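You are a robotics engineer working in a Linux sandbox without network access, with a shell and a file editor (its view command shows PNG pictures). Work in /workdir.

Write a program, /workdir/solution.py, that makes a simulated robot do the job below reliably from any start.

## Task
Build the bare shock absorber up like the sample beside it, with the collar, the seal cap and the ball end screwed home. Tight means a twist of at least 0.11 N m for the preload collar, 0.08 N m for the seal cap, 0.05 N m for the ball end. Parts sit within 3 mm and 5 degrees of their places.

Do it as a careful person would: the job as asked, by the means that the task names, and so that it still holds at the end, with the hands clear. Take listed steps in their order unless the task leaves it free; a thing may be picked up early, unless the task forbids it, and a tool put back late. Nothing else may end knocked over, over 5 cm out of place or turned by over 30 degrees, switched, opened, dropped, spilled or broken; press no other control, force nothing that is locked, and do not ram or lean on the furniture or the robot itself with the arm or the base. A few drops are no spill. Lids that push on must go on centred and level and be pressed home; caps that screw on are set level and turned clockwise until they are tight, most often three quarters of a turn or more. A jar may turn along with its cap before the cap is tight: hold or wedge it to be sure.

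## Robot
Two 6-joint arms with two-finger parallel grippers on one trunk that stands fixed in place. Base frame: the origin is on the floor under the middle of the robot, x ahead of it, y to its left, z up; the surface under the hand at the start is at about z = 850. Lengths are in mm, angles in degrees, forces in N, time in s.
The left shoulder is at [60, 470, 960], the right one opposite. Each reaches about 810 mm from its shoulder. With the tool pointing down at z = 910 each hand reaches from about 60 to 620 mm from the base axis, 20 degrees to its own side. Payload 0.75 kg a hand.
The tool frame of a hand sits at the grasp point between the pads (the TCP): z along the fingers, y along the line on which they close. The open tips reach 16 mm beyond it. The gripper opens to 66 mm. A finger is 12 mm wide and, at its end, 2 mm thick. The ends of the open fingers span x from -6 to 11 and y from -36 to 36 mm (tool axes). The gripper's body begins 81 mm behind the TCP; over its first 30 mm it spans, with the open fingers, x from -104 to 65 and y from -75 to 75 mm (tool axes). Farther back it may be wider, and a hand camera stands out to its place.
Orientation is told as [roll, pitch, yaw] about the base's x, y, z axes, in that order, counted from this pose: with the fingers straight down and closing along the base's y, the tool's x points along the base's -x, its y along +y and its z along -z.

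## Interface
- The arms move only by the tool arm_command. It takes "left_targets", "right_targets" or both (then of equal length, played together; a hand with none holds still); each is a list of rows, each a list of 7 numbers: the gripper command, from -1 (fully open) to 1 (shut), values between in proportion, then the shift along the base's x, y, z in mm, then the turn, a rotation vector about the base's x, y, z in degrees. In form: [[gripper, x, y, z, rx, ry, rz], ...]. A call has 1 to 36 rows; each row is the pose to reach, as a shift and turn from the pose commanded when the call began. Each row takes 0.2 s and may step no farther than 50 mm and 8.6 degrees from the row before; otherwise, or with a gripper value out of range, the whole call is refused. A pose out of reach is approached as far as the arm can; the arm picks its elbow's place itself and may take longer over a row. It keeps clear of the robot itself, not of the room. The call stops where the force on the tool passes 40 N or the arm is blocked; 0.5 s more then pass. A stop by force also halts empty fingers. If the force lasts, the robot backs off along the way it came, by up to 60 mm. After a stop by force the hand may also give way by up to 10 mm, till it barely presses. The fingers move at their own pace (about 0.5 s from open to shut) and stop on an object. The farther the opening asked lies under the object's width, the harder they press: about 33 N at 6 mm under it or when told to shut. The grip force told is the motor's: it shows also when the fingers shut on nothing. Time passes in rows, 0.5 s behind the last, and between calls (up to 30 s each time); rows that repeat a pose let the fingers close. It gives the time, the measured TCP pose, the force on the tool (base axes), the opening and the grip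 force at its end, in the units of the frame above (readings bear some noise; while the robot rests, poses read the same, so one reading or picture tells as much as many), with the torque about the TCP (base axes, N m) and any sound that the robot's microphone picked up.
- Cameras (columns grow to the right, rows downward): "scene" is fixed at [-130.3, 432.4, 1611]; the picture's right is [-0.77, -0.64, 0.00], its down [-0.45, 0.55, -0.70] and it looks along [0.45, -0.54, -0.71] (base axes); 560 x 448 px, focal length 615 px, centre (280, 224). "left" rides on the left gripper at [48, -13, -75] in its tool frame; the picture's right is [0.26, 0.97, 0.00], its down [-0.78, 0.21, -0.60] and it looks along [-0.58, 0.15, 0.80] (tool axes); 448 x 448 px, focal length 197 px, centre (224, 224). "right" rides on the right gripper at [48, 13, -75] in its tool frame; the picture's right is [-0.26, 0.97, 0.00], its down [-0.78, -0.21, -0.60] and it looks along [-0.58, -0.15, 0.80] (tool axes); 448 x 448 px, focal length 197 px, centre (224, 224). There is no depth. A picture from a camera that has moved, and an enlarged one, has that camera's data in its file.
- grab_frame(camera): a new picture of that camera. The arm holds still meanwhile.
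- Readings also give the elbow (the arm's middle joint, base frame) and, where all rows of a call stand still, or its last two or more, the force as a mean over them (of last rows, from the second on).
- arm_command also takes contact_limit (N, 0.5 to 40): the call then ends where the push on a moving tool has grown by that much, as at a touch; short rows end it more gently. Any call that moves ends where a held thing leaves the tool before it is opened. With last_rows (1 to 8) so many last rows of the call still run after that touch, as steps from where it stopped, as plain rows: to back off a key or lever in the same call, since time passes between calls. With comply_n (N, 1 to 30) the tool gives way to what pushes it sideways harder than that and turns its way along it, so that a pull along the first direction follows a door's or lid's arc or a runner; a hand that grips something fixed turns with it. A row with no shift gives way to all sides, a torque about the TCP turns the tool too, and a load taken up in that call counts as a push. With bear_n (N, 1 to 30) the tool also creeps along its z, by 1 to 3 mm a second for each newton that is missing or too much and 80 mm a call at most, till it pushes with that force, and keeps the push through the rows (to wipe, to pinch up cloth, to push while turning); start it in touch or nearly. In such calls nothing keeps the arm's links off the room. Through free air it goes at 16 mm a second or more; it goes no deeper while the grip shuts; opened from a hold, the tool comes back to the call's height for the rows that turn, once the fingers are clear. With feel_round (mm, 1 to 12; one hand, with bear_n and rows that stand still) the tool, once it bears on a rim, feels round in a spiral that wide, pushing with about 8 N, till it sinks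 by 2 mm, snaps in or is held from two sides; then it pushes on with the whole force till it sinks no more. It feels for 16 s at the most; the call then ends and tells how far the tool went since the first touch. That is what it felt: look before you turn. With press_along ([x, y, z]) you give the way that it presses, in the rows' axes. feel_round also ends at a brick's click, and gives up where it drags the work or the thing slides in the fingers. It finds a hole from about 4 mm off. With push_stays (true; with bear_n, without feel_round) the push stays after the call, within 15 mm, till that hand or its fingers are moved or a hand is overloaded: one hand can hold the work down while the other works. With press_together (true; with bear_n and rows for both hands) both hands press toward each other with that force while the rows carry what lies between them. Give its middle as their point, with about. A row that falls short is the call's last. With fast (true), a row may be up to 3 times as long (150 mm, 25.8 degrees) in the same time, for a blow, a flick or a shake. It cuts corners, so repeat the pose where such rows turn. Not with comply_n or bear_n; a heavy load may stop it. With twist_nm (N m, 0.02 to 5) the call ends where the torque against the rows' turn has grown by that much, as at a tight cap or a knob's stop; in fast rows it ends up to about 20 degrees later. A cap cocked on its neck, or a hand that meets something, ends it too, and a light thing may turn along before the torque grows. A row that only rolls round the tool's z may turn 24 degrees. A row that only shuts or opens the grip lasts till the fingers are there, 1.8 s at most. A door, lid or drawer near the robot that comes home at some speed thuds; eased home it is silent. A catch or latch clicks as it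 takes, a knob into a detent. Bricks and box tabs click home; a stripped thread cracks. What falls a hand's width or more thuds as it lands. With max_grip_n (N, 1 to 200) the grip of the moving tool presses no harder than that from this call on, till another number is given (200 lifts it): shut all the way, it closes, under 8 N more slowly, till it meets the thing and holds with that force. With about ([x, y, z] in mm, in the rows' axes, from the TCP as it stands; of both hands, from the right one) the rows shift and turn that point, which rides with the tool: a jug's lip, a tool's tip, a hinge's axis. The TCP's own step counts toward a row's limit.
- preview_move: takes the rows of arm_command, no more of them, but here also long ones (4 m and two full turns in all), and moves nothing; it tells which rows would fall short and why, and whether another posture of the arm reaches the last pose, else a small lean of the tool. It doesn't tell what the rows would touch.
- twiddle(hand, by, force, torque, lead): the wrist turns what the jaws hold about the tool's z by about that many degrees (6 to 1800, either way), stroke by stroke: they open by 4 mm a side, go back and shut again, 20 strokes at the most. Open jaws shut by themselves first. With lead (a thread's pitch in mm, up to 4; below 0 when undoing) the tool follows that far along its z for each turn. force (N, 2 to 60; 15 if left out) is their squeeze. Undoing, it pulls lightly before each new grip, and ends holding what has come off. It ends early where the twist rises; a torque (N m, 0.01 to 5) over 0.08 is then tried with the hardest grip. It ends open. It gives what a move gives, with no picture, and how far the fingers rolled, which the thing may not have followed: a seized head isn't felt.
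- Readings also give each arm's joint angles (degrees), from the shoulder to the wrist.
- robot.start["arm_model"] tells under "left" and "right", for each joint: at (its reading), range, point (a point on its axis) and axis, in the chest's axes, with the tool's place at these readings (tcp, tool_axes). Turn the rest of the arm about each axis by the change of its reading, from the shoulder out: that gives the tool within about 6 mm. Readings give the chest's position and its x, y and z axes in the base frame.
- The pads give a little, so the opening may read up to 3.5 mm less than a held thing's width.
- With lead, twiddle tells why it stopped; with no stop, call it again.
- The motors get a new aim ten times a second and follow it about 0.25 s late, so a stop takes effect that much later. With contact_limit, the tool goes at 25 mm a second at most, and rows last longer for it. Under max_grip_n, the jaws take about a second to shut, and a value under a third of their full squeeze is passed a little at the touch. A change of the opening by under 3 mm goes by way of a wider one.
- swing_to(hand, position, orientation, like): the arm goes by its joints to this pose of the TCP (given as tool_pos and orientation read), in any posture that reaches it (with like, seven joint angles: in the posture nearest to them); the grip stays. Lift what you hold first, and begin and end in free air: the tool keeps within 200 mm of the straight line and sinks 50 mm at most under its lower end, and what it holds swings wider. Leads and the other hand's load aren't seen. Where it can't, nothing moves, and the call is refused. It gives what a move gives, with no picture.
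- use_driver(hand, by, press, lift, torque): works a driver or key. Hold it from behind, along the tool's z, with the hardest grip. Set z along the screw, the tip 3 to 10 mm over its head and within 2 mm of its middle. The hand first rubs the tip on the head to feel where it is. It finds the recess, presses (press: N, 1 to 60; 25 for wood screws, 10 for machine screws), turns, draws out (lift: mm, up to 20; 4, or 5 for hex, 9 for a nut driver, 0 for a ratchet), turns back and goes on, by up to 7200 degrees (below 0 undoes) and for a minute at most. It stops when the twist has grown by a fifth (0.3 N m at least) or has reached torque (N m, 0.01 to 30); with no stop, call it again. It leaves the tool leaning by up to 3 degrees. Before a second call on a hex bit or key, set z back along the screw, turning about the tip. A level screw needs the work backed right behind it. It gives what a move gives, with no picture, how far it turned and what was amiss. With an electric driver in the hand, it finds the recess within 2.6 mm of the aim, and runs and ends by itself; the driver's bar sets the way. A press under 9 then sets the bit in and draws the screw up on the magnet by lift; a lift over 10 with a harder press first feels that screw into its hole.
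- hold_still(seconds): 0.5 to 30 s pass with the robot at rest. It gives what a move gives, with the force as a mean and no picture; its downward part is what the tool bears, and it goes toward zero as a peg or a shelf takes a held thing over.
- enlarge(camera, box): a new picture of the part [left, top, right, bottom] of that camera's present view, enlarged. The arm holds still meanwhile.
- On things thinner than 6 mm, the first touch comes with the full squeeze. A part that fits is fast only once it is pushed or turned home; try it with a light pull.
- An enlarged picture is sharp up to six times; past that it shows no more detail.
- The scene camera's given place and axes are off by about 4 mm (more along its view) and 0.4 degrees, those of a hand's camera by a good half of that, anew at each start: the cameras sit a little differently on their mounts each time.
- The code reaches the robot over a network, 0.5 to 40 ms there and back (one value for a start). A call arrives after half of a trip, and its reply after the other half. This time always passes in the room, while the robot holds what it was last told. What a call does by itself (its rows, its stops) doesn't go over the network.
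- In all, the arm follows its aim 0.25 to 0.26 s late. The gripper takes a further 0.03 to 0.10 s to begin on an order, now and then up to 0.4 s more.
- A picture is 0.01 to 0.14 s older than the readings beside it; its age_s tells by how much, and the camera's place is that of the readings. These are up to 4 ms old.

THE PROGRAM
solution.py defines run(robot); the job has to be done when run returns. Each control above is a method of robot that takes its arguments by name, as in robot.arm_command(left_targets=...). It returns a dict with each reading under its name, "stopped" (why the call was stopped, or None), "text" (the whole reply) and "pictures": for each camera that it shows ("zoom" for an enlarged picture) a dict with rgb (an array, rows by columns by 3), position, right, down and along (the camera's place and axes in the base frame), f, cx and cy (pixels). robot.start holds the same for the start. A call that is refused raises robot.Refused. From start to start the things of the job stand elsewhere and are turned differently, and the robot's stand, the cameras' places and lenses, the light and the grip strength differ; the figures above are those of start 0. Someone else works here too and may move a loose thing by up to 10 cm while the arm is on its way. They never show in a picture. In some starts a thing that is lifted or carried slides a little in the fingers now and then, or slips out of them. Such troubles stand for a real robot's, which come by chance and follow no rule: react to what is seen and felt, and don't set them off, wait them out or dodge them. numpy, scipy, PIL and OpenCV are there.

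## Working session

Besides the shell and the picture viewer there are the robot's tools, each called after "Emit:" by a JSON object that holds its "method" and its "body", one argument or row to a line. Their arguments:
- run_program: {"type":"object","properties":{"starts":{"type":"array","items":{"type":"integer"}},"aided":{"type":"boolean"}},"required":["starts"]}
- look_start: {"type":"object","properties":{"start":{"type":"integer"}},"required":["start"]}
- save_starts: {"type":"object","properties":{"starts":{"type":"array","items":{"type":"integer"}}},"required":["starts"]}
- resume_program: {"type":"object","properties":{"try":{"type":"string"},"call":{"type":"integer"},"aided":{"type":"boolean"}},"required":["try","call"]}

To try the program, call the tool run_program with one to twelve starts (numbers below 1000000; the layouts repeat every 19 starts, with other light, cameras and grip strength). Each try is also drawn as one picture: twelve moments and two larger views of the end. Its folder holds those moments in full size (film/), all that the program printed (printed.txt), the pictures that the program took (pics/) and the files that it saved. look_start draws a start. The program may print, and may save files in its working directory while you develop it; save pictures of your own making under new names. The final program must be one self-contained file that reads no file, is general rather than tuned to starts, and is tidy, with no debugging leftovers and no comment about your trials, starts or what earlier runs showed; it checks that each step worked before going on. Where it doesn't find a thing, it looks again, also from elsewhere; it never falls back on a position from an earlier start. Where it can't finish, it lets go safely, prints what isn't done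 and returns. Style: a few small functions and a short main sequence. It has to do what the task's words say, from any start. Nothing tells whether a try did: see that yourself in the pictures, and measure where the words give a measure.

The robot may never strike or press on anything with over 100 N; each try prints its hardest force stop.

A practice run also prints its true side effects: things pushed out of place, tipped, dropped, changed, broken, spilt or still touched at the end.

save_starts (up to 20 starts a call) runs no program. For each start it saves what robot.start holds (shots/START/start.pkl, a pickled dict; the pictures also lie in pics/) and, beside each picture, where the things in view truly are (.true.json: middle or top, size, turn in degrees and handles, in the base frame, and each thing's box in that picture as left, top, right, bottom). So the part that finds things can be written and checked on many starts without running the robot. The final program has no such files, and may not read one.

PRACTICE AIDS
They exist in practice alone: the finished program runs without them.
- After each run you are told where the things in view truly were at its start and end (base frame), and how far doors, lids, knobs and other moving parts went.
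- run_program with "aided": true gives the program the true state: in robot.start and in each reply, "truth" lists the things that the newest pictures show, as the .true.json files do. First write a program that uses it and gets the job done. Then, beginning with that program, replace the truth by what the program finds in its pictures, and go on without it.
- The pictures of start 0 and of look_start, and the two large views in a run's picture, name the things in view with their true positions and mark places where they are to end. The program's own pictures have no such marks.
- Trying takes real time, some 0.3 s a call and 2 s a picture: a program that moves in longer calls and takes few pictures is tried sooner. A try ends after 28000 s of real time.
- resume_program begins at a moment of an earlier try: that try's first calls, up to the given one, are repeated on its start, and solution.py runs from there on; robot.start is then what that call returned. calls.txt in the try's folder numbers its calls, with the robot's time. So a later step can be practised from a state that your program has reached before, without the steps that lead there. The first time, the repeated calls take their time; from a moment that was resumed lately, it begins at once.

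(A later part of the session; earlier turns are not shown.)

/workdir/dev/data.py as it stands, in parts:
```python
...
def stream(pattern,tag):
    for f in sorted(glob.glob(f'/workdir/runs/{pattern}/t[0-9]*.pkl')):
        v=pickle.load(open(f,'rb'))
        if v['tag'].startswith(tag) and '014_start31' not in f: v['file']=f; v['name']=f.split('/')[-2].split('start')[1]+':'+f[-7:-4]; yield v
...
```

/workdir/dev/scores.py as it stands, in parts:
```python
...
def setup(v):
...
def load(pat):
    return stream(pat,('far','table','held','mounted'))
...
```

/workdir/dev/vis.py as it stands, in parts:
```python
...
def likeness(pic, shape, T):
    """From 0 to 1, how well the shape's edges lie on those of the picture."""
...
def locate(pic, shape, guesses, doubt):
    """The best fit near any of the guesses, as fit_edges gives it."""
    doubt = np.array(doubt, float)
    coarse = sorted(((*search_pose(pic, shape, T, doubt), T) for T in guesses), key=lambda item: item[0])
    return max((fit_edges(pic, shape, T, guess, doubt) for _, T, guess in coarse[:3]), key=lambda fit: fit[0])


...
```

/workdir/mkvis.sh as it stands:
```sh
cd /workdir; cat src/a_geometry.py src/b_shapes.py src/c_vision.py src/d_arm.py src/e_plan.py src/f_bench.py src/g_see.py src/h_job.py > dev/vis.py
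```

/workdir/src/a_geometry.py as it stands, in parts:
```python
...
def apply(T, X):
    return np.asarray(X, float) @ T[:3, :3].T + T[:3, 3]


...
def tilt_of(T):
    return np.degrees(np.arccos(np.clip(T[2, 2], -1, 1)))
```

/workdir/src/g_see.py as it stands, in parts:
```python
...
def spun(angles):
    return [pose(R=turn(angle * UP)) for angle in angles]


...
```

View /workdir/dev/v.png

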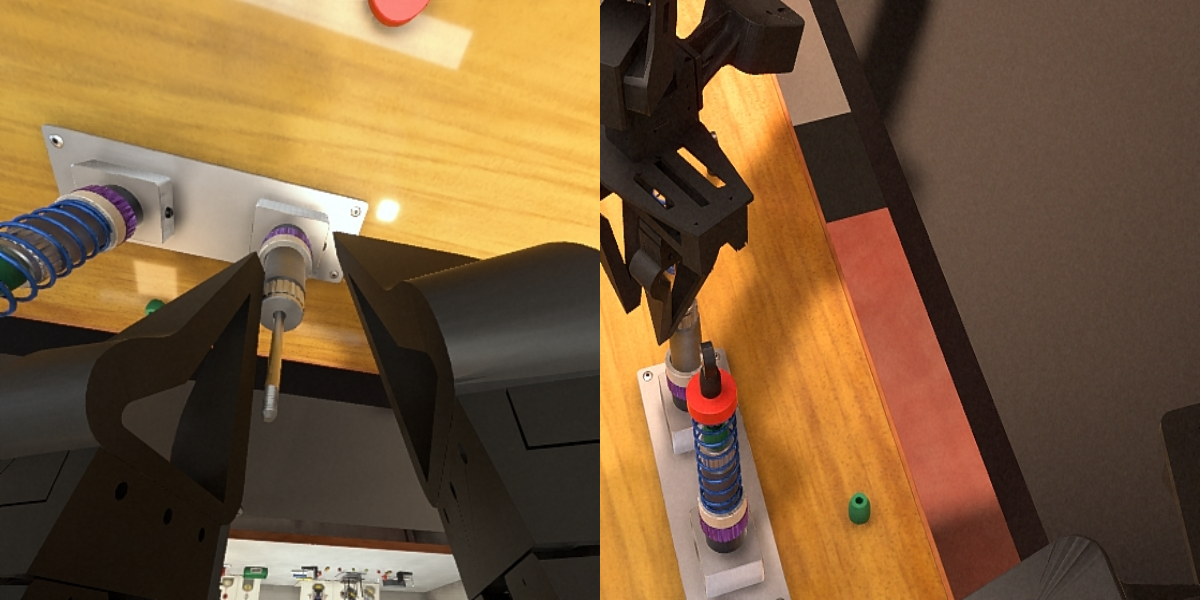

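```bash
cd /workdir/dev && cat scores.py; python - <<'EOF'
import pickle,numpy as np,glob
np.set_printoptions(precision=2,suppress=True,linewidth=250)
S=[]
for f in sorted(glob.glob('../runs/02[24]_start*/plays.pkl')):
    P=pickle.load(open(f,'rb')); s=np.array([p['sag0'] for p in P[2:]])
    print(f[8:20],s.min(0),s.max(0))
    if not any(k in f for k in ('022_start219','024_start309','024_start320')): S.append(s)
S=np.vstack(S)
for q in (0.1,1,50,99,99.9): print(q,np.percentile(S,q,axis=0))
EOF
```

```text
from vis import *; from data import *; import collections
np.set_printoptions(precision=2,suppress=True,linewidth=250)
NAMES={p.name:p for p in PARTS}
def setup(v):
    kind,name=v['tag'].split(' ',1); part=NAMES[name]; add_hides(v); cam=v['tool']@v['lens']
    S=v['stand']; off=S[:2,3]-np.array([min((325,375,425),key=lambda x:abs(x-S[0,3])),min((130,80,30,-20,-120,-270),key=lambda y:abs(y-S[1,3]))])
    shape=part.shape
    if kind=='held': shape=placed(part.shape,v['spin'])
    if kind=='mounted':
        m=Stand(); m.mounted=[NAMES[n] for n in v['mounted']]; z=(cam@v['guesses'][0])[2,3]-TABLE
        shape=lambda eye:unhidden(part.shape(eye),eye,lambda X:m.solid(X+z*UP))
    t=v['truth'].get(name); X=(cam@v['T'])[:3,3]
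    true=t is not None and norm(X[:2]-off-t['centre'][:2])<7 and abs(X[2]+part.height/2-t['centre'][2])<6
    return kind,part,shape,true,cam,off
def load(pat):
    return stream(pat,('far','table','held','mounted'))
def report(res):
    for name in NAMES:
        T=sorted((s,k+n) for nm,k,t,s,n in res if nm==name and t); F=sorted(((s,k+n) for nm,k,t,s,n in res if nm==name and not t),reverse=True)
        print(f'  {name:15s} true',' '.join('%.2f(%s)'%x for x in T[:3]),' | false',' '.join('%.2f(%s)'%x for x in F[:3]))
def agreement(pic,shape,T,tol,least,ratio):
    edges=shape(inv(T)[:3,3]); X,uv,n=in_picture(pic,T,edges)
    if len(X)<10: return 0
    reach=max(1.5,tol*pic['f']/np.median(apply(T,X)[:,2]))
    s=np.linspace(-reach,reach,9)
    P=(uv[:,None]+s[:,None]*n[:,None]-0.5).astype(np.float32)
    if 'g' not in pic:
        b=cv2.GaussianBlur(np.log(pic['rgb'].astype(np.float32)+20),(0,0),1.3); pic['g']=[cv2.Sobel(b,-1,*d,scale=1/8) for d in((1,0),(0,1))]
    gx,gy=(cv2.remap(g,P,None,cv2.INTER_LINEAR) for g in pic['g'])
    across=norm(gx*n[:,None,:1]+gy*n[:,None,1:],axis=2); along=norm(-gx*n[:,None,1:]+gy*n[:,None,:1],axis=2)
    ok=((across>least)&(across>ratio*along)).any(1)
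    return ok.sum()/max(len(X),0.7*len(edges))
if __name__=='__main__':
    V=load(sys.argv[1]); res=collections.defaultdict(list)
    for v in V:
        kind,part,shape,true,cam,off=setup(v); pic=v['pic']; T=v['T']; col=colour_share(pic,part,T)>0.4
        edges=shape(inv(T)[:3,3]); X,uv,n=in_picture(pic,T,edges); sc={'old':v['share']}
        if len(X)>=10:
            px=pic['f']/np.median(apply(T,X)[:,2])
            for tol in(.6,1.): sc['canny%.1f'%tol]=(1-edge_cost(pic,apply(T,X),n,max(2.5,tol*px)))*len(X)/max(len(X),.7*len(edges))
            for a in((.3,.03,2),(.3,.02,3),(.3,.05,2)): sc[str(a)]=agreement(pic,shape,T,*a)
        for k,s in sc.items():
            if true or col: res[k].append((part.name,kind[0],true,s,v['name']))
    for k in res: print(k); report(res[k])
022_start210 [-0.38 -1.15 -2.85 -0.52 -0.88 -0.1 ] [ 0.57 -0.13  0.06  0.28  1.29  1.11]
022_start211 [-0.28 -1.25 -3.12 -0.48 -0.96  0.02] [ 0.37  0.27 -0.02  0.41  1.25  0.87]
022_start212 [-0.46 -1.02 -2.42 -0.67 -0.82 -0.11] [0.75 0.02 0.02 0.42 0.85 0.6 ]
022_start213 [-0.28 -1.46 -2.07 -0.63 -0.64 -0.02] [0.41 0.08 0.14 0.33 0.47 0.44]
022_start214 [-0.43 -1.67 -1.85 -0.44 -0.9  -0.25] [ 0.24 -0.19 -0.16  0.42  0.94  0.61]
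022_start215 [-0.2  -1.72 -1.91 -0.39 -1.26 -0.  ] [ 1.3  -0.44  0.19  1.69  0.83  0.54]
022_start216 [-2.23 -3.84 -2.27 -2.61 -4.88 -1.84] [2.58 1.31 7.42 1.79 1.57 2.13]
022_start217 [-0.44 -1.57 -1.31 -0.48 -1.84  0.  ] [ 0.66 -0.2   0.24  0.65  0.55  1.07]
022_start218 [-0.24 -1.48 -2.39 -0.37 -0.2  -0.23] [ 0.3  -0.05 -0.55  0.44  1.39  0.45]
022_start219 [-3.76 -1.47 -2.16 -3.64 -4.44 -1.2 ] [1.71 1.64 2.39 1.31 0.79 0.58]
022_start223 [-0.47 -1.93 -2.86 -0.27 -1.34 -0.28] [0.47 0.66 0.26 0.34 1.   0.62]
022_start226 [-0.71 -2.46 -3.3  -0.23 -1.46 -0.44] [0.21 0.41 1.15 0.44 1.36 0.58]
024_start211 [-0.36 -1.15 -3.05 -0.26 -0.73 -0.09] [0.63 0.14 0.   0.39 1.16 0.74]
024_start216 [-0.79 -2.46 -2.32 -2.45 -3.78 -0.56] [1.95 1.02 3.74 1.01 1.49 2.38]
024_start219 [-0.14 -1.43 -2.01 -0.3  -0.73  0.  ] [ 0.38 -0.07 -0.21  0.3   0.61  0.58]
024_start223 [-0.53 -1.49 -3.51 -0.49 -0.92 -0.09] [0.32 0.56 0.05 0.53 1.4  0.94]
024_start302 [-0.88 -2.2  -3.62 -0.53 -1.54 -0.54] [0.79 1.05 1.06 0.32 1.56 1.03]
024_start305 [-0.59 -1.32 -1.86 -0.39 -0.64 -0.21] [ 0.35 -0.06  0.02  0.36  0.86  0.6 ]
024_start309 [-1.84 -2.55 -2.7  -1.31 -3.44 -0.33] [0.8  3.02 3.84 1.27 1.24 0.91]
024_start311 [-0.69 -1.55 -1.97 -0.47 -1.08 -0.42] [0.87 0.08 0.55 0.31 0.9  0.61]
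024_start314 [-0.49 -1.64 -2.25 -0.33 -0.92 -0.13] [0.46 0.02 0.19 0.47 1.03 0.51]
024_start318 [-0.35 -1.9  -3.33 -0.43 -0.91 -0.08] [0.26 0.54 0.48 0.3  1.38 0.57]
024_start320 [-0.82 -3.28 -2.18 -1.35 -5.59 -0.84] [1.22 1.32 6.47 1.53 1.65 0.7 ]
024_start321 [-1.18 -2.06 -2.73 -0.35 -0.95 -0.97] [0.3  0.24 0.22 0.64 0.98 0.49]
0.1 [-1.1  -2.46 -3.24 -2.45 -2.19 -0.7 ]
1 [-0.45 -1.94 -2.29 -1.34 -1.05 -0.31]
50 [ 0.01 -0.84 -0.68  0.02 -0.07  0.18]
99 [0.82 0.41 0.64 0.4  0.94 0.9 ]
99.9 [1.8  1.21 2.74 1.41 1.37 2.13]
```

```bash
cd /workdir/dev && python - <<'EOF'
import pickle,numpy as np,glob
np.set_printoptions(precision=1,suppress=True,linewidth=250)
for f in ['../runs/024_start216/plays.pkl','../runs/022_start215/plays.pkl']:
    P=pickle.load(open(f,'rb')); print(f); last=-9
    for i,p in enumerate(P):
        lag=p['cmd']-p['q']
        if abs(lag-[0,-.8,-.7,0,0,.2])[[0,3,4,5]].max()>1.7 or lag[2]>2:
            if i-last>3: print('...')
            last=i
            print('%.1f'%p['clock'],p['side'][0],p['n'],'q',p['q'],'cmd-q',lag,'miss',p['J'][:3]@(p['want']-p['q']),p['touching'])
EOF
```

```text
../runs/024_start216/plays.pkl
...
3.8 l 15 q [ -1.9 -22.3  90.8   2.2 111.8  -1.1] cmd-q [ 1.7 -0.6  1.4 -2.2 -1.1  1. ] miss [  0.5  -0.2 -10.6] False
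...
290.2 r 6 q [ 67.3  42.2  37.  -16.9  71.   39.4] cmd-q [ 0.3 -2.1  1.7 -0.5 -1.8  0.9] miss [ 1.2 -2.5 -1.9] False
...
314.0 l 11 q [ 63.2  40.8  34.7   2.   85.9 -21. ] cmd-q [ 0.8 -1.2  2.8 -2.3 -3.2  0.6] miss [7.6 1.8 1.2] False
333.4 l 20 q [ 46.6  41.5  30.6   4.2 101.4 -34.2] cmd-q [ 0.7 -1.9  4.3 -2.5 -3.9  0.1] miss [ 0.3 -3.3 -3.5] False
335.2 l 5 q [ 47.7  44.7  54.1   1.   81.7 -34.9] cmd-q [ 0.9  0.3  0.6 -2.5 -2.   1.6] miss [ 4.2 -6.8  8.2] False
336.9 l 2 q [ 47.8  46.7  53.5   0.7  80.2 -34. ] cmd-q [ 1.   0.5 -0.5 -2.2 -1.6  1.7] miss [ 0.3 -3.6  4.3] False
337.8 l 1 q [ 47.9  47.1  52.    0.8  80.7 -33.9] cmd-q [ 1.1  0.2 -0.  -2.1 -1.8  1.8] miss [-1.6  0.4 -0.1] False
338.8 l 1 q [ 47.9  47.1  51.6   1.1  81.6 -33.9] cmd-q [ 0.9  0.   0.4 -2.1 -2.2  1.6] miss [ 0.7  0.3 -1.9] False
339.7 l 1 q [ 47.9  47.2  53.    1.1  79.7 -33.9] cmd-q [ 0.6 -0.   0.7 -2.4 -2.3  1.8] miss [ 0.1  0.7 -0.6] False
344.2 l 11 q [63.4 31.6 48.9  0.8 98.4 -7.7] cmd-q [ 0.7 -1.2  1.  -2.1 -1.   0.9] miss [-0.1  5.7  3.5] False
347.8 l 14 q [62.9 32.8 77.7  1.3 69.  -9.6] cmd-q [ 0.8  1.4 -1.  -2.4 -0.3  1.8] miss [ 2.1 -5.3 -2.7] False
348.8 l 1 q [62.9 34.4 76.4  0.8 69.6 -9. ] cmd-q [ 1.2  1.4 -1.8 -2.3 -0.2  2.2] miss [-0.2 -4.1  3.7] False
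349.7 l 1 q [63.2 34.6 74.9  0.9 70.3 -8.8] cmd-q [ 1.1  0.9 -1.  -2.2 -0.8  2.4] miss [-0.3  2.  -2.1] False
350.7 l 1 q [63.2 34.5 74.9  0.9 70.8 -8.8] cmd-q [ 1.1  0.9 -1.1 -2.2 -0.6  2.2] miss [ 0.2 -0.2 -0.4] False
351.7 l 1 q [63.2 34.8 76.1  0.9 68.6 -8.6] cmd-q [ 0.7  1.4 -0.6 -2.1 -0.5  2.4] miss [ 0.   1.3 -0.2] False
358.9 l 20 q [  0.  -21.1  90.5   1.1 109.5  -0.6] cmd-q [ 1.8 -0.3  1.7 -2.3 -1.1  1.5] miss [-9.8 -3.8 -9.8] False
...
428.7 r 4 q [  47.7   53.    36.2   -1.4   91.5 -153.2] cmd-q [-0.5 -2.3  2.4  0.1 -1.6 -0.3] miss [-2.9 -4.6 -0.6] False
...
731.1 l 7 q [42.7 22.  64.1  1.4 94.6 -9.2] cmd-q [ 0.9  0.5  0.  -2.1 -1.1  0.9] miss [0.9 0.2 0. ] False
732.9 l 4 q [43.  25.3 86.1  1.2 68.7 -9.2] cmd-q [ 1.   1.3 -0.5 -2.3 -0.6  1.7] miss [ 3.6 -0.2  2.3] False
734.4 l 2 q [42.6 27.2 87.7  1.2 65.7 -9.5] cmd-q [ 1.   1.3 -0.4 -2.5 -0.9  2.1] miss [ 3.  -3.1  3.3] False
735.3 l 1 q [42.7 27.4 87.5  0.9 65.3 -9.4] cmd-q [ 1.3  1.2 -1.2 -2.4 -0.6  2.5] miss [ 1.  -1.9  2.6] False
736.3 l 1 q [42.6 27.4 86.9  1.  65.8 -9.4] cmd-q [ 1.2  1.  -1.2 -2.2 -0.8  2.3] miss [-0.1 -0.6 -0.4] False
737.2 l 1 q [42.7 27.6 88.3  0.9 64.  -9.3] cmd-q [ 1.3  1.5 -1.  -2.3 -0.3  2.8] miss [ 1.6 -2.1  2.1] False
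738.2 l 1 q [42.7 27.7 88.3  1.  64.  -9.3] cmd-q [ 1.2  1.1 -1.6 -2.2 -0.2  2.6] miss [ 1.8 -1.6  3. ] False
739.1 l 1 q [42.7 27.8 87.5  1.1 64.9 -8.8] cmd-q [ 1.2  1.6 -1.6 -2.3 -0.5  2.5] miss [ 0.5 -0.4 -0.4] False
743.6 l 11 q [ 63.6  32.8  46.3   1.  101.   -6.7] cmd-q [ 0.8  0.2  0.  -2.2 -0.8  0.2] miss [2.1 5.8 3.3] False
747.2 l 14 q [ 63.2  34.2  75.9   1.1  70.5 -10. ] cmd-q [ 0.6  1.3 -0.8 -2.2 -0.7  1.7] miss [ 3. -3.  4.] False
748.1 l 1 q [63.  34.3 75.9  1.1 70.  -9.2] cmd-q [ 0.7  1.3 -1.8 -2.2 -0.4  2.4] miss [ 0.4 -2.3  3.3] False
749.1 l 1 q [62.9 34.3 74.7  1.2 70.6 -8.4] cmd-q [ 1.1  1.1 -1.3 -2.3 -0.6  2.3] miss [-1.3  1.2 -2.3] False
750.0 l 1 q [62.9 34.3 74.6  1.2 71.  -8.4] cmd-q [ 1.   0.9 -1.2 -2.3 -0.3  2.2] miss [-0.4  0.5 -0.1] False
751.0 l 1 q [62.9 34.8 75.5  1.2 69.7 -8.8] cmd-q [ 1.2  1.3 -0.5 -2.4 -0.7  1.9] miss [-0.6 -0.1 -0.2] False
758.2 l 20 q [ -0.2 -21.8  90.4   0.7 109.8  -1. ] cmd-q [ 2.1 -0.7  1.9 -2.1 -1.4  2. ] miss [ -5.8  -6.4 -13.1] False
...
1021.0 l 3 q [  0.7 -22.9  92.9   0.9 109.2  -0.6] cmd-q [ 2.5 -0.7  2.7 -2.  -1.7  2.4] miss [-0.2 -1.6 -4.6] False
../runs/022_start215/plays.pkl
...
572.3 l 1 q [ 47.4  33.1  79.6 -11.1  61.7 -92.2] cmd-q [ 1.3 -0.6 -0.4  1.8 -0.4  0.2] miss [-1.6 -0.9 -0.3] False
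```

```bash
cd /workdir && bash mkvis.sh && cd dev && cat > widefit.py <<'EOF'
from scores import *; import time
def fit(v,part,shape,guess,doubt,spins):
    share,T,_=locate(v['pic'],shape,[guess@s for s in spun(spins)],doubt)
    return share,T,likeness(v['pic'],shape,T)
want=sys.argv[2:]
for v in stream(sys.argv[1],'held'):
    if v['doubt'][0]!=1.5 or (want and v['name'] not in want): continue
    kind,part,shape,true,cam,off=setup(v); g=v['guesses'][0]; t=v['truth'][part.name]; out=[]
    for doubt,spins in (((1.5,.7,1.5,2,2,part.spin_doubt/4),(0,)),((4,1,4,4,10,part.spin_doubt),part.spins),((4,1,6,10,15,part.spin_doubt),part.spins),((5,1.5,7,15,22,part.spin_doubt),part.spins)):
        s,T,l=fit(v,part,shape,g,doubt,spins); P=cam@T
        out.append('%.2f/%.2f dz %4.1f tilt %2.0f'%(s,l,apply(P,[0,0,part.height/2])[2]-t['centre'][2],tilt_of(P)))
    print(v['name'],part.name[-6:],'true tilt %2d |'%t['tilt'],' | '.join(out),flush=True)
EOF
python widefit.py '024_start211' 211:062 211:064 211:067 211:070;  python widefit.py '024_start309' 309:062 309:064 309:067; time python widefit.py '022_start21[56]'
```

```text
211:062 p stop true tilt 18 | 0.38/0.55 dz -5.0 tilt  3 | 0.35/0.62 dz -3.9 tilt  6 | 0.84/0.86 dz -0.6 tilt 18 | 0.85/0.86 dz -0.5 tilt 18
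211:064 p stop true tilt 16 | 0.39/0.53 dz -3.9 tilt  0 | 0.29/0.58 dz -2.2 tilt  2 | 0.48/0.67 dz -1.8 tilt  7 | 0.86/0.83 dz  0.1 tilt 15
211:067 p stop true tilt 36 | 0.13/0.14 dz -11.4 tilt  1 | 0.13/0.11 dz -12.8 tilt  4 | 0.19/0.24 dz -6.3 tilt 10 | 0.24/0.28 dz -3.6 tilt 22
211:070 p stop true tilt 36 | 0.12/0.13 dz -11.6 tilt  1 | 0.23/0.16 dz -8.5 tilt  3 | 0.20/0.22 dz -6.5 tilt  9 | 0.28/0.30 dz -3.6 tilt 23
309:062 p stop true tilt 13 | 0.26/0.56 dz -10.1 tilt  3 | 0.40/0.65 dz -4.9 tilt  5 | 0.62/0.82 dz -0.8 tilt  8 | 0.77/0.85 dz -1.4 tilt 12
309:064 p stop true tilt  8 | 0.48/0.75 dz -3.7 tilt  0 | 0.69/0.78 dz -0.3 tilt  3 | 0.73/0.84 dz -0.4 tilt  5 | 0.71/0.83 dz -0.4 tilt  6
309:067 p stop true tilt  2 | 0.80/0.88 dz  0.1 tilt  3 | 0.80/0.85 dz -0.0 tilt  4 | 0.74/0.84 dz  0.1 tilt  1 | 0.83/0.83 dz  0.1 tilt  4
215:023 collar true tilt  1 | 0.65/0.86 dz -0.0 tilt  1 | 0.68/0.86 dz -0.0 tilt  1 | 0.67/0.86 dz -0.0 tilt  1 | 0.66/0.86 dz -0.0 tilt  1
215:025 collar true tilt  0 | 0.62/0.78 dz  0.2 tilt  1 | 0.62/0.78 dz  0.4 tilt  1 | 0.63/0.78 dz  0.4 tilt  1 | 0.63/0.78 dz  0.4 tilt  1
215:037 r ring true tilt  0 | 0.91/0.88 dz -0.6 tilt  1 | 0.91/0.88 dz -0.6 tilt  1 | 0.91/0.88 dz -0.6 tilt  1 | 0.91/0.88 dz -0.6 tilt  1
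215:039 r ring true tilt  1 | 0.84/0.83 dz -0.6 tilt  0 | 0.84/0.83 dz -0.6 tilt  0 | 0.85/0.83 dz -0.6 tilt  0 | 0.85/0.83 dz -0.6 tilt  0
215:049 al cap true tilt  1 | 0.71/0.88 dz -0.8 tilt  1 | 0.72/0.88 dz -0.8 tilt  1 | 0.71/0.88 dz -0.8 tilt  1 | 0.72/0.88 dz -0.8 tilt  1
215:052 al cap true tilt  0 | 0.64/0.86 dz -0.2 tilt  0 | 0.63/0.86 dz -0.2 tilt  0 | 0.62/0.86 dz -0.3 tilt  0 | 0.67/0.86 dz -0.3 tilt  1
215:055 al cap true tilt  0 | 0.68/0.86 dz  0.1 tilt  1 | 0.69/0.86 dz  0.2 tilt  1 | 0.68/0.86 dz  0.2 tilt  1 | 0.69/0.86 dz  0.1 tilt  1
215:062 al cap true tilt  1 | 0.90/0.94 dz -0.4 tilt  1 | 0.90/0.94 dz -0.4 tilt  1 | 0.90/0.94 dz -0.4 tilt  1 | 0.90/0.94 dz -0.4 tilt  1
215:064 al cap true tilt  0 | 0.92/0.94 dz -0.0 tilt  0 | 0.92/0.94 dz -0.0 tilt  0 | 0.91/0.94 dz -0.0 tilt  0 | 0.92/0.94 dz -0.0 tilt  0
215:076 p stop true tilt 14 | 0.22/0.13 dz -0.2 tilt  3 | 0.46/0.40 dz  1.3 tilt  9 | 0.52/0.48 dz  2.2 tilt  9 | 0.72/0.58 dz -0.9 tilt 14
215:079 p stop true tilt 16 | 0.20/0.11 dz -0.0 tilt  1 | 0.48/0.46 dz  1.4 tilt 10 | 0.58/0.53 dz  1.0 tilt 10 | 0.72/0.62 dz -0.9 tilt 16
215:082 p stop true tilt 16 | 0.20/0.10 dz -0.8 tilt  0 | 0.49/0.48 dz  2.0 tilt 11 | 0.50/0.54 dz  3.4 tilt 12 | 0.73/0.64 dz -0.7 tilt 16
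215:090 p stop true tilt  2 | 0.83/0.81 dz -0.7 tilt  2 | 0.84/0.81 dz -0.6 tilt  2 | 0.83/0.81 dz -0.6 tilt  2 | 0.83/0.81 dz -0.6 tilt  2
215:092 p stop true tilt  1 | 0.83/0.79 dz -0.1 tilt  1 | 0.83/0.79 dz -0.1 tilt  1 | 0.83/0.79 dz -0.1 tilt  1 | 0.83/0.79 dz -0.1 tilt  1
215:100 spring true tilt  1 | 0.62/0.74 dz  0.7 tilt  1 | 0.64/0.74 dz  0.7 tilt  1 | 0.65/0.75 dz  0.8 tilt  1 | 0.61/0.74 dz  0.5 tilt  1
215:102 spring true tilt  0 | 0.63/0.75 dz  1.1 tilt  0 | 0.64/0.75 dz  1.1 tilt  0 | 0.62/0.74 dz  1.1 tilt  0 | 0.63/0.76 dz  0.8 tilt  0
215:110 ng cup true tilt  1 | 0.99/0.94 dz -0.4 tilt  1 | 0.99/0.94 dz -0.4 tilt  1 | 0.98/0.94 dz -0.4 tilt  1 | 0.98/0.94 dz -0.4 tilt  1
215:112 ng cup true tilt  1 | 0.92/0.94 dz  0.1 tilt  1 | 0.92/0.94 dz  0.1 tilt  1 | 0.92/0.94 dz  0.1 tilt  1 | 0.92/0.94 dz  0.1 tilt  1
215:119 ll end true tilt  0 | 0.73/0.71 dz -0.9 tilt  0 | 0.73/0.71 dz -1.1 tilt  0 | 0.73/0.71 dz -1.2 tilt  0 | 0.73/0.71 dz -1.4 tilt  1
215:121 ll end true tilt  0 | 0.73/0.70 dz -0.1 tilt  0 | 0.73/0.70 dz -0.4 tilt  0 | 0.73/0.69 dz -0.5 tilt  1 | 0.73/0.69 dz -0.5 tilt  1
216:022 collar true tilt  1 | 0.74/0.88 dz  0.3 tilt  2 | 0.74/0.87 dz  0.4 tilt  2 | 0.75/0.87 dz  0.4 tilt  2 | 0.75/0.87 dz  0.4 tilt  2
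216:024 collar true tilt  0 | 0.73/0.83 dz  1.1 tilt  1 | 0.73/0.83 dz  1.2 tilt  1 | 0.72/0.83 dz  1.2 tilt  1 | 0.73/0.83 dz  1.2 tilt  1
216:037 r ring true tilt  1 | 0.85/0.95 dz  0.5 tilt  1 | 0.85/0.95 dz  0.5 tilt  1 | 0.85/0.95 dz  0.5 tilt  1 | 0.85/0.95 dz  0.5 tilt  1
216:039 r ring true tilt  0 | 0.83/0.90 dz  1.0 tilt  0 | 0.88/0.90 dz  1.0 tilt  0 | 0.89/0.90 dz  1.0 tilt  0 | 0.87/0.90 dz  1.0 tilt  0
216:049 al cap true tilt  0 | 0.93/0.94 dz -0.4 tilt  0 | 0.94/0.94 dz -0.4 tilt  0 | 0.94/0.94 dz -0.4 tilt  0 | 0.94/0.94 dz -0.4 tilt  0
216:051 al cap true tilt  1 | 0.97/0.93 dz  0.0 tilt  1 | 0.97/0.93 dz  0.1 tilt  1 | 0.97/0.93 dz  0.0 tilt  1 | 0.97/0.93 dz  0.0 tilt  1
216:065 p stop true tilt  3 | 0.87/0.88 dz -0.2 tilt  2 | 0.88/0.88 dz -0.1 tilt  2 | 0.88/0.88 dz -0.0 tilt  2 | 0.88/0.88 dz -0.0 tilt  2
216:067 p stop true tilt  1 | 0.88/0.89 dz -0.0 tilt  1 | 0.88/0.89 dz  0.0 tilt  1 | 0.88/0.89 dz  0.0 tilt  1 | 0.88/0.89 dz  0.0 tilt  1
216:075 spring true tilt  1 | 0.63/0.71 dz  0.6 tilt  1 | 0.65/0.72 dz  0.8 tilt  1 | 0.67/0.72 dz  0.8 tilt  1 | 0.65/0.72 dz  0.7 tilt  1
216:077 spring true tilt  0 | 0.63/0.70 dz  0.1 tilt  0 | 0.62/0.70 dz  0.1 tilt  0 | 0.63/0.70 dz  0.2 tilt  0 | 0.64/0.71 dz  0.5 tilt  0
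216:091 ng cup true tilt  1 | 0.95/0.98 dz  0.4 tilt  1 | 0.95/0.98 dz  0.4 tilt  1 | 0.95/0.98 dz  0.4 tilt  1 | 0.96/0.98 dz  0.4 tilt  1
216:093 ng cup true tilt  1 | 0.99/0.98 dz  1.0 tilt  0 | 0.99/0.98 dz  1.0 tilt  0 | 0.99/0.98 dz  1.0 tilt  0 | 0.99/0.98 dz  1.0 tilt  0
216:100 ll end true tilt  4 | 0.71/0.77 dz  0.2 tilt  4 | 0.76/0.78 dz  1.4 tilt  4 | 0.76/0.78 dz  1.4 tilt  4 | 0.76/0.78 dz  1.4 tilt  4
216:102 ll end true tilt  0 | 0.47/0.40 dz  0.7 tilt  1 | 0.71/0.70 dz  0.9 tilt  0 | 0.71/0.70 dz  1.0 tilt  0 | 0.69/0.69 dz  1.0 tilt  0
216:105 ll end true tilt  2 | 0.46/0.40 dz  0.9 tilt  3 | 0.74/0.70 dz  1.2 tilt  2 | 0.74/0.70 dz  1.3 tilt  2 | 0.74/0.70 dz  1.3 tilt  2
216:108 ll end true tilt  2 | 0.46/0.42 dz  0.8 tilt  3 | 0.70/0.70 dz  1.2 tilt  2 | 0.73/0.70 dz  1.2 tilt  2 | 0.68/0.67 dz  2.5 tilt  3
real	1m22.382s
user	1m19.381s
sys	0m3.031s
```

```bash
cd /workdir/dev && grep -h 'GAP' ../runs/02[24]_start*/log.txt | awk '{n=$3" "$4; v=$5; a[n]=a[n]" "v} END{for(k in a) print k":"a[k]}' | cut -c1-330; grep -h STROKES ../runs/024_start*/log.txt | awk '{$1="";print}' | sort | uniq -c | sort -k3,4 | head -40
sed -i 's/((4,1,4,4,10,part.spin_doubt),part.spins),((4,1,6,10,15,part.spin_doubt),part.spins),((5,1.5,7,15,22,part.spin_doubt),part.spins)/((5,1.5,7,15,22,part.spin_doubt),part.spins),((7,1.5,10,25,35,part.spin_doubt),part.spins)/' widefit.py; python widefit.py '024_start211' 211:062 211:064 211:067 211:070; python widefit.py '022_start216'
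```

```text
spring cup: -0.2 None None None None None None None None None None None None 0.1 -0.2 0.2 -0.1 -0.2 -0.2 -0.2 0.1 -0.4 -0.3 0.2 -0.3 -0.4 -0.4 -0.2 0.1 -0.3 0.2
preload collar: 3.6 0.4 4.1 1.3 4.4 1.6 3.0 0.7 3.5 0.8 3.2 1.2 3.6 0.9 4.6 1.6 3.1 0.2 2.8 1.4 2.8 1.0 3.8 0.6 2.9 -0.1 3.0 0.1 2.8 0.1 2.9 -0.0 2.9 -0.2 3.1 0.2 2.6 -0.1 3.0 0.0 3.0 -0.0 2.9 0.1 3.0 0.4 3.0 0.0
bump stop: -0.3 -0.3 0.1 0.7 -0.3 0.7 -0.3 -0.2 -0.4 -0.2 None -0.5 -0.1 -0.2 -0.6 0.8 -0.3 0.3 -0.6 0.2 -0.2
ball end: 3.2 0.2 3.2 0.3 3.0 0.2 3.1 -0.6 3.2 0.2 None 2.8 0.1 2.8 0.2 3.1 0.1 2.8 0.0 3.0 0.1 3.0 0.2 3.1 0.2 3.1 0.5 2.8 0.1 3.1 0.3 2.9 -0.1 3.0 0.1 3.0 0.0
seal cap: 2.6 -0.3 2.7 -0.2 2.7 -0.1 2.5 -0.2 2.5 -0.5 2.7 0.1 2.6 -0.5 2.6 -0.3 2.5 -0.3 None 2.4 -0.4 2.6 -0.2 2.4 -0.3 2.5 -0.2 2.5 -0.2 2.4 -0.4 2.8 0.0 2.7 -0.3 2.5 -0.5 2.6 -0.2 2.5 -0.6 2.5 -0.3 -0.4 2.3 -0.4
spacer ring: -0.2 0.1 0.2 0.5 0.2 -0.5 -0.7 0.1 -0.3 -0.3 -0.1 -0.4 -0.2 -0.6 -0.4 0.3 0.4 -0.3 -0.4 -0.5 -0.4 0.5 -0.7
shock spring: 0.5 0.5 0.1 0.3 0.0 -0.1 0.6 0.4 0.9 0.4 0.7 0.3 0.6 0.1 0.2 0.3 -0.1 0.1 0.5 -0.0
      1  STROKES left 0 [ 103.65 -206.35]
      1  STROKES left 0 [ 62.91 -207.09]
      1  STROKES left 0 [ 63.65 -206.35]
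      1  STROKES left 0 [ 63.81 -206.19]
      1  STROKES left 0 [ 63.84 -206.16]
      1  STROKES left 0 [ 64.97 -205.03]
      2  STROKES left 0 [ 102.91 -207.09]
      2  STROKES left 0 [ 103.81 -206.19]
      2  STROKES left 0 [ 103.84 -206.16]
      1  STROKES left 6 [ -0.03 -100.03]
      1  STROKES right 0 [ 209.69 -100.31]
      1  STROKES right 0 [ 209.8 -100.2]
      1  STROKES right 0 [ 48.01 -61.99]
      1  STROKES right 0 [ 48.82 -61.18]
      1  STROKES right 0 [ 64.69 -100.31]
      1  STROKES right 0 [ 64.75 -100.25]
      1  STROKES right 0 [ 64.8 -100.2]
      1  STROKES right 0 [ 65.14 -99.86]
      1  STROKES right 0 [ 65.19 -99.81]
      1  STROKES right 0 [210.14 -99.86]
      1  STROKES right 0 [210.19 -99.81]
      2  STROKES right 0 [ 203.01 -106.99]
      2  STROKES right 0 [ 203.82 -106.18]
      2  STROKES right 0 [ 209.75 -100.25]
      1  STROKES right 3 [114.69 -0.31]
      1  STROKES right 3 [119.8 -10.2]
      1  STROKES right 3 [120.14 -9.86]
      1  STROKES right 3 [125.19 -9.81]
      1  STROKES right 3 [99.75 9.75]
211:062 p stop true tilt 18 | 0.38/0.55 dz -5.0 tilt  3 | 0.85/0.86 dz -0.5 tilt 18 | 0.84/0.86 dz -0.5 tilt 18
211:064 p stop true tilt 16 | 0.39/0.53 dz -3.9 tilt  0 | 0.86/0.83 dz  0.1 tilt 15 | 0.86/0.83 dz  0.1 tilt 15
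211:067 p stop true tilt 36 | 0.13/0.14 dz -11.4 tilt  1 | 0.24/0.28 dz -3.6 tilt 22 | 0.39/0.43 dz -9.0 tilt 37
211:070 p stop true tilt 36 | 0.12/0.13 dz -11.6 tilt  1 | 0.28/0.30 dz -3.6 tilt 23 | 0.24/0.19 dz -18.9 tilt 61
216:022 collar true tilt  1 | 0.74/0.88 dz  0.3 tilt  2 | 0.75/0.87 dz  0.4 tilt  2 | 0.75/0.87 dz  0.4 tilt  2
216:024 collar true tilt  0 | 0.73/0.83 dz  1.1 tilt  1 | 0.73/0.83 dz  1.2 tilt  1 | 0.74/0.83 dz  1.2 tilt  1
216:037 r ring true tilt  1 | 0.85/0.95 dz  0.5 tilt  1 | 0.85/0.95 dz  0.5 tilt  1 | 0.85/0.95 dz  0.5 tilt  1
216:039 r ring true tilt  0 | 0.83/0.90 dz  1.0 tilt  0 | 0.87/0.90 dz  1.0 tilt  0 | 0.89/0.90 dz  1.0 tilt  0
216:049 al cap true tilt  0 | 0.93/0.94 dz -0.4 tilt  0 | 0.94/0.94 dz -0.4 tilt  0 | 0.94/0.94 dz -0.4 tilt  0
216:051 al cap true tilt  1 | 0.97/0.93 dz  0.0 tilt  1 | 0.97/0.93 dz  0.0 tilt  1 | 0.97/0.93 dz  0.0 tilt  1
216:065 p stop true tilt  3 | 0.87/0.88 dz -0.2 tilt  2 | 0.88/0.88 dz -0.0 tilt  2 | 0.88/0.88 dz -0.0 tilt  2
216:067 p stop true tilt  1 | 0.88/0.89 dz -0.0 tilt  1 | 0.88/0.89 dz  0.0 tilt  1 | 0.88/0.89 dz  0.0 tilt  1
216:075 spring true tilt  1 | 0.63/0.71 dz  0.6 tilt  1 | 0.65/0.72 dz  0.7 tilt  1 | 0.64/0.72 dz  0.8 tilt  1
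216:077 spring true tilt  0 | 0.63/0.70 dz  0.1 tilt  0 | 0.64/0.71 dz  0.5 tilt  0 | 0.64/0.70 dz  0.1 tilt  0
216:091 ng cup true tilt  1 | 0.95/0.98 dz  0.4 tilt  1 | 0.96/0.98 dz  0.4 tilt  1 | 0.95/0.98 dz  0.4 tilt  1
216:093 ng cup true tilt  1 | 0.99/0.98 dz  1.0 tilt  0 | 0.99/0.98 dz  1.0 tilt  0 | 0.99/0.98 dz  1.0 tilt  0
216:100 ll end true tilt  4 | 0.71/0.77 dz  0.2 tilt  4 | 0.76/0.78 dz  1.4 tilt  4 | 0.76/0.78 dz  1.4 tilt  4
216:102 ll end true tilt  0 | 0.47/0.40 dz  0.7 tilt  1 | 0.69/0.69 dz  1.0 tilt  0 | 0.71/0.69 dz  1.0 tilt  0
216:105 ll end true tilt  2 | 0.46/0.40 dz  0.9 tilt  3 | 0.74/0.70 dz  1.3 tilt  2 | 0.69/0.66 dz  2.7 tilt  3
216:108 ll end true tilt  2 | 0.46/0.42 dz  0.8 tilt  3 | 0.68/0.67 dz  2.5 tilt  3 | 0.73/0.70 dz  1.2 tilt  2
```

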